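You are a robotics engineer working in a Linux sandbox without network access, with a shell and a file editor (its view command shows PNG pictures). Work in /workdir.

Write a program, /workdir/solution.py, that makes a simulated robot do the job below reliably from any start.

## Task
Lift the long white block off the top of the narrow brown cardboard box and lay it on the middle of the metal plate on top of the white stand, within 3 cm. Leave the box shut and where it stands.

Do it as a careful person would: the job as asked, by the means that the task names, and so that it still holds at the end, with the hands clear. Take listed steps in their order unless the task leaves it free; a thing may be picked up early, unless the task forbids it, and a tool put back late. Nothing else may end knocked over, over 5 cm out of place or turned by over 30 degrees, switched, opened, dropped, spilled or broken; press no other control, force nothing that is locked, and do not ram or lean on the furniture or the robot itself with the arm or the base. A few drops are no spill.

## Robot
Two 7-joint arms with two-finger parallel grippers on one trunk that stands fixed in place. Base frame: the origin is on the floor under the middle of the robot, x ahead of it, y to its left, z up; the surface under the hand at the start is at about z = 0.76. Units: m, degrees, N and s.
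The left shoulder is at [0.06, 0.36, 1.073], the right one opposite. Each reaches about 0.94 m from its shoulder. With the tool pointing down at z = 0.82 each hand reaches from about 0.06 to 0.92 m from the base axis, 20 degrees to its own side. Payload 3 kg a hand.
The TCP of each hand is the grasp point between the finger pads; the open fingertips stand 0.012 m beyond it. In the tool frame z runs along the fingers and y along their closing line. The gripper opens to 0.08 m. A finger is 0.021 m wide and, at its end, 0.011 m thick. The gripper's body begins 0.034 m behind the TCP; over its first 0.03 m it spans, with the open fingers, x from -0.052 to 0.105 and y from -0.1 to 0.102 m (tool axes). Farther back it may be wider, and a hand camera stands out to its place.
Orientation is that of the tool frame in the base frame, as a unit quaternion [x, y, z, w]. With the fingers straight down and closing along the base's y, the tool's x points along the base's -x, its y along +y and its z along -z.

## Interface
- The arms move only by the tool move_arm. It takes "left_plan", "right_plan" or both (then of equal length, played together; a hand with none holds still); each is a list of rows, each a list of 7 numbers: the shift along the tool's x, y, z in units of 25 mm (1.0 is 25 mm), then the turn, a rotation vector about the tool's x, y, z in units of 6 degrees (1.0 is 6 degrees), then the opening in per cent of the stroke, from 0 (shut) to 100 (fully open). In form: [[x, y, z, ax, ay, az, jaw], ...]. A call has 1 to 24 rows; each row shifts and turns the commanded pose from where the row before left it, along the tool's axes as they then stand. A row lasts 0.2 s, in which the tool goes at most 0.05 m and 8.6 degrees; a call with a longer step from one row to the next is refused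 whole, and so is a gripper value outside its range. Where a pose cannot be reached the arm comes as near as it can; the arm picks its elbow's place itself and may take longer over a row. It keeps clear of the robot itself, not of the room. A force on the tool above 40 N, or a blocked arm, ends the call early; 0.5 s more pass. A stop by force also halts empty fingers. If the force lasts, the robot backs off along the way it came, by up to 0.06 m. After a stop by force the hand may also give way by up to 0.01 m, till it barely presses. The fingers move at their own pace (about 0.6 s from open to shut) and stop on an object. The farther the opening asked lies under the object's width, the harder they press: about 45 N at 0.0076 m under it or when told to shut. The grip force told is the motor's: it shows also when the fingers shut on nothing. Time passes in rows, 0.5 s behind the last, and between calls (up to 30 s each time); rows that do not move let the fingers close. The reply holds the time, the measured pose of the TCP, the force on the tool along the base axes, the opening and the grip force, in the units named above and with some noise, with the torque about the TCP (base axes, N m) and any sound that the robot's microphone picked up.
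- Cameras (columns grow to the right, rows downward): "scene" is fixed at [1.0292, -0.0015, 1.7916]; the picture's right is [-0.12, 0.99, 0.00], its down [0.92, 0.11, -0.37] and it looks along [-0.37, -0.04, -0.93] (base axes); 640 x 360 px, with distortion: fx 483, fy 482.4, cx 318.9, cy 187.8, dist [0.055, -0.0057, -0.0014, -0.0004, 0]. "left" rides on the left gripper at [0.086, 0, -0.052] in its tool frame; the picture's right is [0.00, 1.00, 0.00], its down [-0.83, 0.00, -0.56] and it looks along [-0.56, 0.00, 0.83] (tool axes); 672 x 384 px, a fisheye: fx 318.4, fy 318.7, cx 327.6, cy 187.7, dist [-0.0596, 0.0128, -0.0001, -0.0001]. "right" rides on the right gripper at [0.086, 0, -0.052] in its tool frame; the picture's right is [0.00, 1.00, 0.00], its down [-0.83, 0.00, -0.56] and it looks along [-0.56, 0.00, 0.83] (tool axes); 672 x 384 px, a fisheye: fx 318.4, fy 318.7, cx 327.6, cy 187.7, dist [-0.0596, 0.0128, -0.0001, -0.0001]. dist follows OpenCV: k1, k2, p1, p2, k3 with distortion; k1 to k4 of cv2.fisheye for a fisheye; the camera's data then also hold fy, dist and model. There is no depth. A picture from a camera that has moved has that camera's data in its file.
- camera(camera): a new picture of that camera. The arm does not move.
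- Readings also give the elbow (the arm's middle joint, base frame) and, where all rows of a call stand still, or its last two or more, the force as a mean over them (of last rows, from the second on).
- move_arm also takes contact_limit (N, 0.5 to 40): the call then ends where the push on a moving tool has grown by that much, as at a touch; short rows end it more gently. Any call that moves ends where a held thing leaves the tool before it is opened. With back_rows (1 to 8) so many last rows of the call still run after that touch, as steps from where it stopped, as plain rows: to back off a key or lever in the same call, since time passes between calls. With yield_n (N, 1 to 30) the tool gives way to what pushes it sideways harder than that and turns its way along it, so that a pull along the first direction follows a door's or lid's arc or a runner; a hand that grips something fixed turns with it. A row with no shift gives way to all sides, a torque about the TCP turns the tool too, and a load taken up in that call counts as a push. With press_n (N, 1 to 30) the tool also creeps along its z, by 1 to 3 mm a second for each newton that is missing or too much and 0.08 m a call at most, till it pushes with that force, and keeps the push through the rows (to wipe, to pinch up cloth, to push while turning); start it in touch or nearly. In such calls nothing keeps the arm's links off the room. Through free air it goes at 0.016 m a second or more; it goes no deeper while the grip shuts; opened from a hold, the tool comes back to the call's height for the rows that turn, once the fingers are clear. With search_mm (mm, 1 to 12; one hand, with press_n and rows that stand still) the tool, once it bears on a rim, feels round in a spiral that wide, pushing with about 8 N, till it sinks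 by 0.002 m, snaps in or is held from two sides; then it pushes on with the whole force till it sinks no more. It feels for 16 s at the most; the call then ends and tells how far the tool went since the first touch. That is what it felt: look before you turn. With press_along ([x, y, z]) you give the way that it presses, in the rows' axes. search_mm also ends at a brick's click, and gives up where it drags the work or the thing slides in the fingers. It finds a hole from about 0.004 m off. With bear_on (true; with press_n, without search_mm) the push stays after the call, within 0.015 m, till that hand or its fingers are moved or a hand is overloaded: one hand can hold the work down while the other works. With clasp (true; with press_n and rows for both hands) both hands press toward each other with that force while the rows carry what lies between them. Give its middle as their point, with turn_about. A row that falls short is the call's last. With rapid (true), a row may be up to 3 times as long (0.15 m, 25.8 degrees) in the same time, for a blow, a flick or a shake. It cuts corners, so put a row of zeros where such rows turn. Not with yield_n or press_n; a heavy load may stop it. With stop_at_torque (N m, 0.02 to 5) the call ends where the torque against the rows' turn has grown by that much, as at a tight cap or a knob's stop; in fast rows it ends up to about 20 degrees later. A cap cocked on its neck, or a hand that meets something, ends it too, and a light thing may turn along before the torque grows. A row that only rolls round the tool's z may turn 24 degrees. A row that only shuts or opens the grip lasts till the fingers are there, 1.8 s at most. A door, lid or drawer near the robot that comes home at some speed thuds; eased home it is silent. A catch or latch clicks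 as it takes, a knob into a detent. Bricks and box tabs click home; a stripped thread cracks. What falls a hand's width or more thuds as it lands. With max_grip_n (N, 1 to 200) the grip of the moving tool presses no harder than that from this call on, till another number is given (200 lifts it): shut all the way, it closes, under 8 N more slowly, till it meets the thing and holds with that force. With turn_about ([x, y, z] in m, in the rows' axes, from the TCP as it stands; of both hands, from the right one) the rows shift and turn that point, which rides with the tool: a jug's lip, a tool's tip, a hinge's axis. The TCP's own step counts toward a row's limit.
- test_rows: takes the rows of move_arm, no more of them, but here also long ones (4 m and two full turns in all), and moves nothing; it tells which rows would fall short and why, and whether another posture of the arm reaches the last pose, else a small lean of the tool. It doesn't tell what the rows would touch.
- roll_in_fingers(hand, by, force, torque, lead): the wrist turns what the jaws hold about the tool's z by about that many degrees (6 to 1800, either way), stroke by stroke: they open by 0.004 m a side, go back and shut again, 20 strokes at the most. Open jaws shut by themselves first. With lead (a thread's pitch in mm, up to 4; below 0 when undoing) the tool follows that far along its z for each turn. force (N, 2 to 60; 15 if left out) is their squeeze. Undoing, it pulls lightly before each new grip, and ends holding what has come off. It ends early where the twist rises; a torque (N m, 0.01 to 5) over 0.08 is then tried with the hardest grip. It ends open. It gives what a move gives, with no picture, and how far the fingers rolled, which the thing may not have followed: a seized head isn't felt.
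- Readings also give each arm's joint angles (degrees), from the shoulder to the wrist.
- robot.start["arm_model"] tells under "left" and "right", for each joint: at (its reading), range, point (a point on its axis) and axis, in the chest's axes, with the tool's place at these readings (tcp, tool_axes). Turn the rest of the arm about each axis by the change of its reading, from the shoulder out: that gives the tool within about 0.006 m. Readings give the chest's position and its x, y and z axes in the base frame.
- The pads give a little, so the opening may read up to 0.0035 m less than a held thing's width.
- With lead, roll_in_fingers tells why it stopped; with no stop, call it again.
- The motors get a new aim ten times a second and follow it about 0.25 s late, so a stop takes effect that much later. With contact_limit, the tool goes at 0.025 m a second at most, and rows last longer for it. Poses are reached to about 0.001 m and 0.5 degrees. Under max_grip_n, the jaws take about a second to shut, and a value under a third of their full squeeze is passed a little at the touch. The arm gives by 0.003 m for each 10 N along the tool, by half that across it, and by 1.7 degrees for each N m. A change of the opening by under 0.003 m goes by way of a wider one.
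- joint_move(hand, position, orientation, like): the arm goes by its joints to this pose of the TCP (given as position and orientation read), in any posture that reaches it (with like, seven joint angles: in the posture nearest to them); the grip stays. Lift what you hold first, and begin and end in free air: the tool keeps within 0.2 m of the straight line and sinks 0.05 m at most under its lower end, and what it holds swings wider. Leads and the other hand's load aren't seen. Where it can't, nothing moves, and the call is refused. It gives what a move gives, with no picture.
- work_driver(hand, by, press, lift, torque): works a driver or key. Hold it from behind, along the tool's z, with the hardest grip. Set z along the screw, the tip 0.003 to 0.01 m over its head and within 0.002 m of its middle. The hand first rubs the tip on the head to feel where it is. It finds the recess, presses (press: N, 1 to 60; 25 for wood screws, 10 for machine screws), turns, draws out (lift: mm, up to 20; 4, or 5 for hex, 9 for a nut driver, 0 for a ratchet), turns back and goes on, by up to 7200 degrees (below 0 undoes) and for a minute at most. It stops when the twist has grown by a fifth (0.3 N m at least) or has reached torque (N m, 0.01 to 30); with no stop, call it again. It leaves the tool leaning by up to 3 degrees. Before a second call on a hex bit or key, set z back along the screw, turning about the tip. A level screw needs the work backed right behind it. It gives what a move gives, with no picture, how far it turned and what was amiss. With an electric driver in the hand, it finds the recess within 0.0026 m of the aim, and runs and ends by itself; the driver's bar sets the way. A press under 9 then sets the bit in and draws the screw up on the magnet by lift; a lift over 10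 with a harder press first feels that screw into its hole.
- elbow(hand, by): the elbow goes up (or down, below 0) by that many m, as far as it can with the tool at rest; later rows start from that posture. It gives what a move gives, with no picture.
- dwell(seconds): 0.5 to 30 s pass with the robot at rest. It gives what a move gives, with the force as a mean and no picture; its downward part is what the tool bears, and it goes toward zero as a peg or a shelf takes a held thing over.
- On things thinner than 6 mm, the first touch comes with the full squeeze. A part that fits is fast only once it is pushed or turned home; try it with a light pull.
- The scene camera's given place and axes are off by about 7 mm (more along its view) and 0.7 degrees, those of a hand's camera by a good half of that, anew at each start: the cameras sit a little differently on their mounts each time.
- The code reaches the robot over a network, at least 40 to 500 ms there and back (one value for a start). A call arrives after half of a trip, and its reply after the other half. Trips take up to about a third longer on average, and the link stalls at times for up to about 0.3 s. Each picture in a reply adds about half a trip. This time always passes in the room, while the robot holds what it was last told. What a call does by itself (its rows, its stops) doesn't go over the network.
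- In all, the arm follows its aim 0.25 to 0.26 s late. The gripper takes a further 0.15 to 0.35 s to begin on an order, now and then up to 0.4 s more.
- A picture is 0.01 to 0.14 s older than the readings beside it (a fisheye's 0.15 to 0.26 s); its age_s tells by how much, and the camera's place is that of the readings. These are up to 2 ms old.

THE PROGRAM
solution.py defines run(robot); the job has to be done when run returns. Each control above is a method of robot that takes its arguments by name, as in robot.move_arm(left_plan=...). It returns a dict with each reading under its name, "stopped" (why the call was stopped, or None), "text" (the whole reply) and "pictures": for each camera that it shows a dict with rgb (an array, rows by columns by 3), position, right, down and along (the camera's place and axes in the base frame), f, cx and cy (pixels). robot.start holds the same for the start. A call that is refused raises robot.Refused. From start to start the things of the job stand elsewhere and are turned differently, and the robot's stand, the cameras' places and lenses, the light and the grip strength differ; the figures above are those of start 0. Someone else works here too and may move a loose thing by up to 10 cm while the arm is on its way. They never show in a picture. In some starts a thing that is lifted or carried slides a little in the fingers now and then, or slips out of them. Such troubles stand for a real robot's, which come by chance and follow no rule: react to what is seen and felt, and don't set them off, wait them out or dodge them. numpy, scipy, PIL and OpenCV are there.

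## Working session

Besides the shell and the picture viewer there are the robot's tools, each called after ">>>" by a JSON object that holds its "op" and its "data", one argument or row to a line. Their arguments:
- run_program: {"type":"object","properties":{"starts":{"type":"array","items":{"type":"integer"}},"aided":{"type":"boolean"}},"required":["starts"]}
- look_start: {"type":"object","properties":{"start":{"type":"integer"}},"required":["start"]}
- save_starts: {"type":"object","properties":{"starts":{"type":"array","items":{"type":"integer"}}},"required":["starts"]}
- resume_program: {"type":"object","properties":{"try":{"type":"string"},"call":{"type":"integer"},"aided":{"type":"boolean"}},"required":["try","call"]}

Start 0 reads:
clock: 0.0
left_position: [0.5293, 0.2624, 1.2058]
left_orientation: [0.0, 1.0, 0.0, 0.0]
left_wrist_force: [0.7, 0.4, 0.1]
left_torque: [-0.01, -0.01, -0.02]
left_gripper_width: 0.0803
left_finger_force: 0.1
left_joint angles: [6.5, -14.9, 4.6, 115.1, 1.2, 79.8, 10.7]
left_elbow: [0.0563, 0.3545, 1.3976]
right_position: [0.5063, -0.1609, 1.1924]
right_orientation: [0.0, 1.0, 0.0, 0.0]
right_wrist_force: [-0.6, 0.5, 0.3]
right_torque: [0.0, 0.01, 0.02]
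right_gripper_width: 0.0798
right_finger_force: 0.1
right_joint angles: [15.0, -13.4, 8.1, 115.4, 1.9, 77.9, 22.5]
right_elbow: [0.0628, -0.3481, 1.3984]
chest position: [0.0, -0.0, 1.0731]
chest axes: [[1.0, -0.0002, 0.0], [0.0002, 1.0, 0.0], [0.0, 0.0, 1.0]]
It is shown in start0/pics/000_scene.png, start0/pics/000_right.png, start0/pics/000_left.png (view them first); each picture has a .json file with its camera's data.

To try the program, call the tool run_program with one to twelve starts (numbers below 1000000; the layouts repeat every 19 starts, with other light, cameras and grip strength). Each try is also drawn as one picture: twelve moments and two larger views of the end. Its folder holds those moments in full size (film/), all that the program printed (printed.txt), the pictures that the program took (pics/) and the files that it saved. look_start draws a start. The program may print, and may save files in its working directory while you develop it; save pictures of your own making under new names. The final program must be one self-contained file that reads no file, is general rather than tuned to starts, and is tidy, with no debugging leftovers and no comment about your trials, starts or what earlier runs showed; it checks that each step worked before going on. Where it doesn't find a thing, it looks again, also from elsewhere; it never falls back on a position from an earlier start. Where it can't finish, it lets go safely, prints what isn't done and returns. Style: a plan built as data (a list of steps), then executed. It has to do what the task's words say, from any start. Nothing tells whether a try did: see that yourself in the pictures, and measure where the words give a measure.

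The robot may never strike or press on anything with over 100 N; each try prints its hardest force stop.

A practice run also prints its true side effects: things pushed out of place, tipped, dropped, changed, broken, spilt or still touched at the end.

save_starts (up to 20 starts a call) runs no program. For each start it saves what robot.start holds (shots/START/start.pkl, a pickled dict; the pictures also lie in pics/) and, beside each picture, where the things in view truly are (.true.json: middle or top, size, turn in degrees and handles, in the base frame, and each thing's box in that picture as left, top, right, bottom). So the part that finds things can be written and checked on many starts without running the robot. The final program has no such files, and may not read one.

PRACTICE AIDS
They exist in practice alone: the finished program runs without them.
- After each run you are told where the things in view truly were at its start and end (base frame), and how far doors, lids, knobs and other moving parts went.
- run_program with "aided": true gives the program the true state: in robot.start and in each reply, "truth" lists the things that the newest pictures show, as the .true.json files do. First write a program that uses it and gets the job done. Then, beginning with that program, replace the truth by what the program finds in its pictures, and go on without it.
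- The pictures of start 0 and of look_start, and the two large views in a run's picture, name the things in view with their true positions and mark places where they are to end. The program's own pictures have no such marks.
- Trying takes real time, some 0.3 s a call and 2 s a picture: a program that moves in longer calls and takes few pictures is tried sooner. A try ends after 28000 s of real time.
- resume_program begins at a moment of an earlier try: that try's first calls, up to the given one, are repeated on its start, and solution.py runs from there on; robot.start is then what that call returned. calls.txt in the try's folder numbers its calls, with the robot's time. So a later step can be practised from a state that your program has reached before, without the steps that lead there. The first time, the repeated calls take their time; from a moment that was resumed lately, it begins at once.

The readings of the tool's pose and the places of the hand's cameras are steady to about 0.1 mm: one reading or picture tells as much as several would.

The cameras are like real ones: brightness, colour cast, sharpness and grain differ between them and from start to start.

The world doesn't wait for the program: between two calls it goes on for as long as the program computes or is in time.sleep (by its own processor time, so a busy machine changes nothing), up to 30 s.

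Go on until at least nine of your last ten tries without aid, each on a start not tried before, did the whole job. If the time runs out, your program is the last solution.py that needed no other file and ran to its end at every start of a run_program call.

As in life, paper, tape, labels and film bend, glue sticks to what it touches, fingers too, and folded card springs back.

```bash
cd /workdir; ls -laR . | head -50; cat start0/pics/*.json
```

```text
.:
total 16
drwxr-xr-x  4 agent agent 4096 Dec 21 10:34 .
drwxr-xr-x 22 root  root  4096 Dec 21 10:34 ..
drwxr-xr-x  2 agent agent 4096 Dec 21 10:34 pics
drwxr-xr-x  3 agent agent 4096 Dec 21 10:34 start0

./pics:
total 8
drwxr-xr-x 2 agent agent 4096 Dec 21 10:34 .
drwxr-xr-x 4 agent agent 4096 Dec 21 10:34 ..

./start0:
total 12
drwxr-xr-x 3 agent agent 4096 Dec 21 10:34 .
drwxr-xr-x 4 agent agent 4096 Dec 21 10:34 ..
drwxr-xr-x 2 agent agent 4096 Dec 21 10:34 pics

./start0/pics:
total 1016
drwxr-xr-x 2 agent agent   4096 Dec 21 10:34 .
drwxr-xr-x 3 agent agent   4096 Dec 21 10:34 ..
-rw-r--r-- 1 agent agent    275 Jan  1  1970 000_left.json
-rw-r--r-- 1 agent agent 343947 Jan  1  1970 000_left.png
-rw-r--r-- 1 agent agent    272 Jan  1  1970 000_right.json
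-rw-r--r-- 1 agent agent 360286 Jan  1  1970 000_right.png
-rw-r--r-- 1 agent agent    276 Jan  1  1970 000_scene.json
-rw-r--r-- 1 agent agent 315189 Jan  1  1970 000_scene.png
{"position": [0.4428, 0.2626, 1.2581], "right": [0.0007, 1.0, -0.0008], "down": [0.8272, -0.0001, 0.5619], "along": [0.5619, -0.0011, -0.8272], "f": 318.4, "cx": 327.6, "cy": 187.7, "fy": 318.7, "dist": [-0.0596, 0.0128, -0.0001, -0.0001], "model": "fisheye", "age_s": 0.214}{"position": [0.4198, -0.1625, 1.2449], "right": [0.0005, 1.0, -0.0008], "down": [0.8273, -0.0, 0.5618], "along": [0.5618, -0.001, -0.8273], "f": 318.4, "cx": 327.6, "cy": 187.7, "fy": 318.7, "dist": [-0.0596, 0.0128, -0.0001, -0.0001], "model": "fisheye", "age_s": 0.188}{"position": [1.0292, -0.0015, 1.7916], "right": [-0.1216, 0.9926, 0.0], "down": [0.923, 0.113, -0.3678], "along": [-0.3651, -0.0447, -0.9299], "f": 483.0, "cx": 318.9, "cy": 187.8, "fy": 482.4, "dist": [0.055, -0.0057, -0.0014, -0.0004, 0], "model": "radial", "age_s": 0.032}
```

View /workdir/start0/pics/000_scene.png

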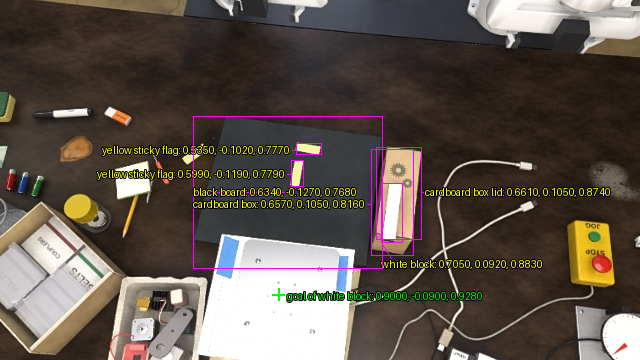

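View /workdir/start0/pics/000_right.png

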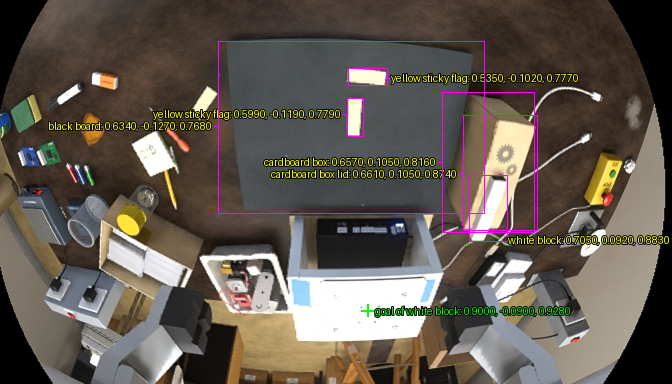

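View /workdir/start0/pics/000_left.png

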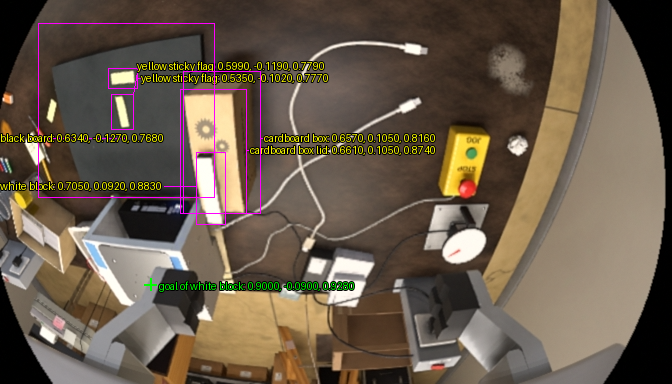

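>>> {"op": "save_starts", "data": {
  "starts": [0,1,2,3,4,5,6,7,8,9,10,11,12,13,14,15,16,17,18]
}}

```text
shots/0: start.pkl, pics/000_scene.true.json, pics/000_right.true.json, pics/000_left.true.json
shots/1: start.pkl, pics/000_scene.true.json, pics/000_right.true.json, pics/000_left.true.json
shots/2: start.pkl, pics/000_scene.true.json, pics/000_right.true.json, pics/000_left.true.json
shots/3: start.pkl, pics/000_scene.true.json, pics/000_right.true.json, pics/000_left.true.json
shots/4: start.pkl, pics/000_scene.true.json, pics/000_right.true.json, pics/000_left.true.json
shots/5: start.pkl, pics/000_scene.true.json, pics/000_right.true.json, pics/000_left.true.json
shots/6: start.pkl, pics/000_scene.true.json, pics/000_right.true.json, pics/000_left.true.json
shots/7: start.pkl, pics/000_scene.true.json, pics/000_right.true.json, pics/000_left.true.json
shots/8: start.pkl, pics/000_scene.true.json, pics/000_right.true.json, pics/000_left.true.json
shots/9: start.pkl, pics/000_scene.true.json, pics/000_right.true.json, pics/000_left.true.json
shots/10: start.pkl, pics/000_scene.true.json, pics/000_right.true.json, pics/000_left.true.json
shots/11: start.pkl, pics/000_scene.true.json, pics/000_right.true.json, pics/000_left.true.json
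shots/12: start.pkl, pics/000_scene.true.json, pics/000_right.true.json, pics/000_left.true.json
shots/13: start.pkl, pics/000_scene.true.json, pics/000_right.true.json, pics/000_left.true.json
shots/14: start.pkl, pics/000_scene.true.json, pics/000_right.true.json, pics/000_left.true.json
shots/15: start.pkl, pics/000_scene.true.json, pics/000_right.true.json, pics/000_left.true.json
shots/16: start.pkl, pics/000_scene.true.json, pics/000_right.true.json, pics/000_left.true.json
shots/17: start.pkl, pics/000_scene.true.json, pics/000_right.true.json, pics/000_left.true.json
shots/18: start.pkl, pics/000_scene.true.json, pics/000_right.true.json, pics/000_left.true.json
```

```bash
cd /workdir; ls -R shots | head -40; cat shots/0/pics/*scene*.true.json; nproc; free -g; python3 -c "import cv2, scipy, numpy; print(cv2.__version__, scipy.__version__, numpy.__version__)"; pip list 2>/dev/null
```

```text
shots:
0
1
10
11
12
13
14
15
16
17
18
2
3
4
5
6
7
8
9

shots/0:
pics
start.pkl

shots/0/pics:
000_left.json
000_left.png
000_left.true.json
000_right.json
000_right.png
000_right.true.json
000_scene.json
000_scene.png
000_scene.true.json

shots/1:
pics
start.pkl

{"time_s": 0.0, "things": [{"name": "white block", "centre": [0.705, 0.092, 0.883], "corners": [[0.764, 0.101, 0.883], [0.647, 0.106, 0.883], [0.646, 0.082, 0.883], [0.763, 0.077, 0.883]], "top_z": 0.891, "box": [381, 183, 402, 242]}, {"name": "mounting plate", "top": [0.9, -0.09, 0.928], "size": [0.15, 0.15], "yaw": -90.0}, {"name": "cardboard box lid", "centre": [0.661, 0.105, 0.874], "handles": [[0.75, 0.1, 0.874]], "moves": "turns", "axis": [-0.05, -1.0, 0.0], "pivot": [0.559, 0.109, 0.874], "now": -0.0, "shut_open": [0.0, 150.0], "box": [376, 147, 421, 239]}, {"name": "yellow sticky flag", "centre": [0.535, -0.102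, 0.777], "size": [0.056, 0.021, 0.0], "yaw": 85.0, "tilt": 0, "foot_top_z": [0.777, 0.777], "box": [296, 143, 321, 154]}, {"name": "yellow sticky flag", "centre": [0.599, -0.119, 0.779], "size": [0.063, 0.02, 0.004], "yaw": 178.0, "tilt": 0, "foot_top_z": [0.776, 0.782], "box": [291, 160, 303, 186]}, {"name": "black board", "centre": [0.634, -0.127, 0.768], "size": [0.378, 0.312, 0.017], "yaw": -92.0, "tilt": 0, "foot_top_z": [0.76, 0.777], "box": [193, 116, 382, 268]}, {"name": "cardboard box", "centre": [0.657, 0.105, 0.816], "size": [0.071, 0.196, 0.113], "yaw": -93.0, "tilt": 0, "foot_top_z": [0.76, 0.873], "box": [371, 149, 413, 255]}]}2
               total        used        free      shared  buff/cache   available
Mem:               3           0           3           0           0           3
Swap:              0           0           0
4.12.0 1.16.1 2.3.5
```

```bash
cd /workdir; cat > show.py <<'E'
import json, pickle, numpy as np, cv2
for s in range(19):
    d=pickle.load(open(f'shots/{s}/start.pkl','rb'))
    T={}
    for c in ['scene','left','right']:
        for t in json.load(open(f'shots/{s}/pics/000_{c}.true.json'))['things']:
            T.setdefault(t['name'],t)
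    b=T['white block']; c=np.array(b['corners']); 
    L=c[0]-c[1]; W=c[1]-c[2]
    p=T.get('mounting plate'); x=T['cardboard box']
    print(s,'blk',b['centre'],b['top_z'],'L %.3f W %.3f yaw %.0f'%(np.linalg.norm(L),np.linalg.norm(W),np.degrees(np.arctan2(L[1],L[0]))),'| plate',p and (p['top'],p['size'],p['yaw']),'| box',x['centre'],x['size'],x['yaw'], d['left_position'],d['right_position'],d['pictures']['scene']['position'])
print(d.keys()); print(d['text']); print(d['arm_model']); print({k:(v if k!='rgb' else v.shape) for k,v in d['pictures']['left'].items()})
for c in ['scene','left','right']:
  ims=[cv2.imread(f'shots/{s}/pics/000_{c}.png') for s in range(19)]
  ims.append(ims[0]*0)
  for k in range(0,20,10):
    sub=ims[k:k+10]+[ims[0]*0]*2
    cv2.imwrite(f'm_{c}_{k}.png',np.vstack([np.hstack(sub[i:i+3]) for i in range(0,12,3)]))
E
python3 show.py
```

```text
0 blk [0.705, 0.092, 0.883] 0.891 L 0.117 W 0.024 yaw -2 | plate ([0.9, -0.09, 0.928], [0.15, 0.15], -90.0) | box [0.657, 0.105, 0.816] [0.071, 0.196, 0.113] -93.0 [0.5293, 0.2624, 1.2058] [0.5063, -0.1609, 1.1924] [ 1.0292e+00 -1.5000e-03  1.7916e+00]
1 blk [0.615, 0.084, 0.883] 0.891 L 0.117 W 0.024 yaw -2 | plate ([0.9, -0.09, 0.928], [0.15, 0.15], -90.0) | box [0.657, 0.105, 0.816] [0.071, 0.196, 0.113] -93.0 [0.5977, 0.191, 1.1762] [0.5228, -0.232, 1.1841] [ 0.4706 -0.0246  1.8326]
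2 blk [0.618, 0.079, 0.883] 0.891 L 0.117 W 0.025 yaw -2 | plate ([0.9, -0.14, 0.928], [0.15, 0.15], -90.0) | box [0.657, 0.055, 0.816] [0.071, 0.196, 0.113] -93.0 [0.4715, 0.2097, 1.1638] [0.5295, -0.2819, 1.2064] [ 0.5114 -0.1652  1.8457]Traceback (most recent call last):
  File "/workdir/show.py", line 10, in <module>
    p=T.get('mounting plate'); x=T['cardboard box']
                                 ~^^^^^^^^^^^^^^^^^
KeyError: 'cardboard box'
```

```bash
cd /workdir; sed -i "s/x=T\['cardboard box'\]/x=T.get('cardboard box',dict(centre=None,size=None,yaw=None))/" show.py; python3 show.py; cat shots/3/pics/000_scene.true.json
```

```text
0 blk [0.705, 0.092, 0.883] 0.891 L 0.117 W 0.024 yaw -2 | plate ([0.9, -0.09, 0.928], [0.15, 0.15], -90.0) | box [0.657, 0.105, 0.816] [0.071, 0.196, 0.113] -93.0 [0.5293, 0.2624, 1.2058] [0.5063, -0.1609, 1.1924] [ 1.0292e+00 -1.5000e-03  1.7916e+00]
1 blk [0.615, 0.084, 0.883] 0.891 L 0.117 W 0.024 yaw -2 | plate ([0.9, -0.09, 0.928], [0.15, 0.15], -90.0) | box [0.657, 0.105, 0.816] [0.071, 0.196, 0.113] -93.0 [0.5977, 0.191, 1.1762] [0.5228, -0.232, 1.1841] [ 0.4706 -0.0246  1.8326]
2 blk [0.618, 0.079, 0.883] 0.891 L 0.117 W 0.025 yaw -2 | plate ([0.9, -0.14, 0.928], [0.15, 0.15], -90.0) | box [0.657, 0.055, 0.816] [0.071, 0.196, 0.113] -93.0 [0.4715, 0.2097, 1.1638] [0.5295, -0.2819, 1.2064] [ 0.5114 -0.1652  1.8457]
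3 blk [0.711, 0.048, 0.883] 0.891 L 0.117 W 0.024 yaw -2 | plate ([0.95, -0.14, 0.928], [0.15, 0.15], -90.0) | box None None None [0.5291, 0.2284, 1.1852] [0.6265, -0.2995, 1.1534] [ 0.8542 -0.0872  1.8517]
4 blk [0.627, -0.016, 0.883] 0.891 L 0.117 W 0.024 yaw -2 | plate ([0.9, -0.19, 0.928], [0.15, 0.15], -90.0) | box [0.657, 0.005, 0.816] [0.071, 0.196, 0.113] -93.0 [0.5354, 0.1363, 1.1308] [0.6189, -0.2876, 1.1423] [ 0.9475 -0.1703  1.8209]
5 blk [0.674, 0.002, 0.883] 0.891 L 0.117 W 0.024 yaw -2 | plate ([0.9, -0.19, 0.928], [0.15, 0.15], -90.0) | box [0.657, 0.005, 0.816] [0.071, 0.196, 0.113] -93.0 [0.5159, 0.1809, 1.1327] [0.5798, -0.3658, 1.2022] [ 0.9391 -0.0988  1.809 ]
6 blk [0.657, 0.023, 0.883] 0.891 L 0.117 W 0.024 yaw -2 | plate ([0.9, -0.19, 0.928], [0.15, 0.15], -90.0) | box [0.657, 0.005, 0.816] [0.071, 0.196, 0.113] -93.0 [0.4875, 0.1856, 1.1319] [0.5885, -0.3287, 1.1207] [ 0.5007 -0.0828  1.8406]
7 blk [0.706, 0.034, 0.883] 0.891 L 0.117 W 0.024 yaw -3 | plate ([0.9, -0.14, 0.928], [0.15, 0.15], -90.0) | box [0.657, 0.055, 0.816] [0.071, 0.196, 0.113] -93.0 [0.65, 0.2381, 1.1681] [0.5801, -0.2641, 1.1415] [ 0.782  -0.154   1.8346]
8 blk [0.676, 0.085, 0.883] 0.891 L 0.117 W 0.024 yaw -2 | plate ([0.9, -0.09, 0.928], [0.15, 0.15], -90.0) | box [0.657, 0.105, 0.816] [0.071, 0.196, 0.113] -93.0 [0.6463, 0.2052, 1.1321] [0.5397, -0.2936, 1.109] [ 0.9134 -0.4169  2.0876]
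9 blk [0.679, 0.002, 0.883] 0.891 L 0.117 W 0.024 yaw -2 | plate ([0.9, -0.19, 0.928], [0.15, 0.15], -90.0) | box None None None [0.5783, 0.2278, 1.173] [0.5823, -0.378, 1.1439] [ 0.4574 -0.2708  1.7886]
10 blk [0.671, -0.014, 0.883] 0.891 L 0.117 W 0.024 yaw -2 | plate ([0.9, -0.19, 0.928], [0.15, 0.15], -90.0) | box [0.657, 0.005, 0.816] [0.071, 0.196, 0.113] -93.0 [0.5993, 0.1631, 1.1098] [0.4559, -0.286, 1.2146] [ 0.761  -0.1159  1.8604]
11 blk [0.634, 0.188, 0.883] 0.891 L 0.117 W 0.024 yaw -2 | plate ([0.9, 0.01, 0.928], [0.15, 0.15], -90.0) | box [0.657, 0.205, 0.816] [0.071, 0.196, 0.113] -93.0 [0.4736, 0.3246, 1.1541] [0.4957, -0.1757, 1.1728] [ 0.7247 -0.0909  1.8286]
12 blk [0.612, 0.011, 0.883] 0.891 L 0.117 W 0.024 yaw -2 | plate ([0.9, -0.19, 0.928], [0.15, 0.15], -90.0) | box [0.657, 0.005, 0.816] [0.071, 0.196, 0.113] -93.0 [0.571, 0.2022, 1.1521] [0.4503, -0.3067, 1.1697] [ 0.4659 -0.1559  1.8593]
13 blk [0.649, 0.174, 0.883] 0.891 L 0.117 W 0.024 yaw -2 | plate ([0.9, -0.04, 0.928], [0.15, 0.15], -90.0) | box [0.657, 0.155, 0.816] [0.071, 0.196, 0.113] -93.0 [0.4569, 0.2987, 1.1324] [0.5756, -0.1704, 1.1468] [0.6987 0.2402 1.8399]
14 blk [0.662, 0.08, 0.883] 0.891 L 0.117 W 0.025 yaw -2 | plate ([0.95, -0.14, 0.928], [0.15, 0.15], -90.0) | box None None None [0.5642, 0.256, 1.202] [0.5669, -0.2334, 1.1616] [0.7929 0.279  1.8521]
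15 blk [0.717, 0.059, 0.883] 0.891 L 0.117 W 0.024 yaw -2 | plate ([0.95, -0.14, 0.928], [0.15, 0.15], -90.0) | box [0.707, 0.055, 0.816] [0.071, 0.196, 0.113] -93.0 [0.6266, 0.2091, 1.189] [0.5321, -0.1974, 1.1475] [ 0.7091 -0.0509  1.868 ]
16 blk [0.712, 0.093, 0.883] 0.891 L 0.117 W 0.024 yaw -2 | plate ([0.9, -0.09, 0.928], [0.15, 0.15], -90.0) | box [0.657, 0.105, 0.816] [0.071, 0.196, 0.113] -93.0 [0.601, 0.2173, 1.1477] [0.5882, -0.2504, 1.1825] [ 0.6818 -0.1247  1.8116]
17 blk [0.683, -0.003, 0.883] 0.891 L 0.117 W 0.024 yaw -2 | plate ([0.9, -0.19, 0.928], [0.15, 0.15], -90.0) | box [0.657, 0.005, 0.816] [0.071, 0.196, 0.113] -93.0 [0.5263, 0.1098, 1.1529] [0.4455, -0.3031, 1.143] [ 0.6663 -0.0387  1.8372]
18 blk [0.692, 0.066, 0.883] 0.891 L 0.117 W 0.024 yaw -2 | plate ([0.9, -0.14, 0.928], [0.15, 0.15], -90.0) | box [0.657, 0.055, 0.816] [0.071, 0.196, 0.113] -93.0 [0.5278, 0.2314, 1.1522] [0.5382, -0.2354, 1.1303] [0.7926 0.1683 1.839 ]
dict_keys(['stopped', 'text', 'clock', 'left_position', 'left_orientation', 'left_wrist_force', 'left_torque', 'left_gripper_width', 'left_finger_force', 'left_joint angles', 'left_elbow', 'right_position', 'right_orientation', 'right_wrist_force', 'right_torque', 'right_gripper_width', 'right_finger_force', 'right_joint angles', 'right_elbow', 'chest position', 'chest axes', 'pictures', 'arm_model'])
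clock: 0.0
left_position: [0.5278, 0.2314, 1.1522]
left_orientation: [0.0, 1.0, 0.0, 0.0]
left_wrist_force: [-0.7, -0.1, 0.7]
left_torque: [0.03, -0.02, -0.01]
left_gripper_width: 0.08
left_finger_force: 0.0
left_joint angles: [7.1, -13.6, 7.5, 121.5, 1.8, 72.0, 13.8]
left_elbow: [0.0653, 0.35, 1.4022]
right_position: [0.5382, -0.2354, 1.1303]
right_orientation: [0.0, 1.0, 0.0, 0.0]
right_wrist_force: [-0.7, -0.2, 0.0]
right_torque: [0.0, 0.02, 0.03]
right_gripper_width: 0.0799
right_finger_force: 0.0
right_joint angles: [7.8, -11.5, 6.4, 122.6, 1.4, 68.8, 13.5]
right_elbow: [0.0761, -0.3505, 1.3991]
chest position: [0.0, -0.0, 1.0728]
chest axes: [[1.0, 0.0, 0.0], [0.0, 1.0, 0.0], [0.0, 0.0, 1.0]]
{'left': {'at': [7.14, -13.63, 7.49, 121.51, 1.85, 72.02, 13.85], 'range': [[-164.0, 164.0], [-99.0, 99.0], [-164.0, 164.0], [6.0, 174.0], [-164.0, 164.0], [-33.0, 179.0], [-209.0, 119.0]], 'point': [[0.06, 0.36, 0.0], [0.06, 0.36, 0.0], [-0.0139, 0.3693, 0.3071], [0.0636, 0.3487, 0.3264], [0.4423, 0.2526, 0.2863], [0.4423, 0.2526, 0.2863], [0.5278, 0.2315, 0.1793]], 'axis': [[0.0, 0.0, -1.0], [0.1243, 0.9922, 0.0], [0.2339, -0.0293, -0.9718], [0.2489, 0.968, 0.0307], [-0.9235, 0.2277, 0.3086], [0.2394, 0.9709, 0.0], [0.0, 0.0, 1.0]], 'slides': [False, False, False, False, False, False, False], 'tcp': [0.5278, 0.2315, 0.0793], 'tool_axes': [[-1.0, 0.0, 0.0], [0.0, 1.0, 0.0], [0.0, 0.0, -1.0]]}, 'right': {'at': [7.75, -11.47, 6.38, 122.57, 1.36, 68.83, 13.51], 'range': [[-164.0, 164.0], [-99.0, 99.0], [-164.0, 164.0], [6.0, 174.0], [-164.0, 164.0], [-33.0, 179.0], [-209.0, 119.0]], 'point': [[0.06, -0.36, 0.0], [0.06, -0.36, 0.0], [-0.0023, -0.3685, 0.3097], [0.0761, -0.3486, 0.326], [0.4528, -0.256, 0.2642], [0.4528, -0.256, 0.2642], [0.5384, -0.2354, 0.1573]], 'axis': [[0.0,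 0.0, 1.0], [-0.1349, 0.9909, 0.0], [-0.197, -0.0268, 0.98], [-0.242, 0.97, -0.0221], [0.9067, 0.2179, -0.3611], [-0.2337, 0.9723, 0.0], [0.0001, 0.0, -1.0]], 'slides': [False, False, False, False, False, False, False], 'tcp': [0.5384, -0.2354, 0.0573], 'tool_axes': [[-1.0, 0.0, -0.0001], [0.0, 1.0, 0.0], [0.0001, 0.0, -1.0]]}}
{'position': array([0.4417, 0.2316, 1.2045]), 'right': array([-4.e-04,  1.e+00,  9.e-04]), 'down': array([ 8.276e-01, -1.000e-04,  5.614e-01]), 'along': array([ 0.5614,  0.001 , -0.8276]), 'f': 318.4, 'cx': 327.6, 'cy': 187.7, 'fy': 318.7, 'dist': array([-0.0596,  0.0128, -0.0001, -0.0001]), 'model': 'fisheye', 'age_s': 0.231, 'rgb': (384, 672, 3)}
{"time_s": 0.0, "things": [{"name": "white block", "centre": [0.711, 0.048, 0.883], "corners": [[0.77, 0.057, 0.883], [0.653, 0.062, 0.883], [0.652, 0.038, 0.883], [0.769, 0.033, 0.883]], "top_z": 0.891, "box": [341, 144, 362, 192]}, {"name": "mounting plate", "top": [0.95, -0.14, 0.928], "size": [0.15, 0.15], "yaw": -90.0}, {"name": "yellow sticky flag", "centre": [0.649, -0.169, 0.779], "size": [0.063, 0.02, 0.004], "yaw": 178.0, "tilt": 0, "foot_top_z": [0.776, 0.782], "box": [261, 163, 273, 186]}, {"name": "cardboard box lid", "centre": [0.711, 0.054, 0.874], "handles": [[0.8, 0.05, 0.874]], "moves": "turns", "axis": [-0.05, -1.0, 0.0], "pivot": [0.609, 0.059, 0.874], "now": -0.0, "shut_open": [0.0, 150.0], "box": [331, 128, 376, 205]}, {"name": "yellow sticky flag", "centre": [0.585, -0.152, 0.777], "size": [0.056, 0.021, 0.0], "yaw": 85.0, "tilt": 0, "foot_top_z": [0.777, 0.777], "box": [257, 145, 278, 155]}, {"name": "black board", "centre": [0.684, -0.177, 0.768], "size": [0.378, 0.312, 0.017], "yaw": -92.0, "tilt": 0, "foot_top_z": [0.76, 0.777], "box": [189, 119, 346, 257]}, {"name": "yellow sticky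 flag", "centre": [0.624, -0.418, 0.76], "size": [0.059, 0.021, 0.0], "yaw": 138.0, "tilt": 0, "foot_top_z": [0.76, 0.76], "box": [171, 178, 188, 199]}, {"name": "small screwdriver", "centre": [0.663, -0.494, 0.767], "size": [0.014, 0.112, 0.014], "yaw": -53.0, "tilt": 4, "foot_top_z": [0.758, 0.775], "box": [138, 196, 170, 222]}, {"name": "flat usb plug", "centre": [0.566, 0.356, 0.764], "size": [0.016, 0.037, 0.009], "yaw": -5.0, "tilt": 0, "foot_top_z": [0.76, 0.769], "box": [428, 98, 444, 105]}, {"name": "driver bit", "centre": [0.729, -0.499, 0.763], "size": [0.007, 0.06, 0.006], "yaw": -88.0, "tilt": 0, "foot_top_z": [0.76, 0.766], "box": [154, 221, 161, 243]}]}
```

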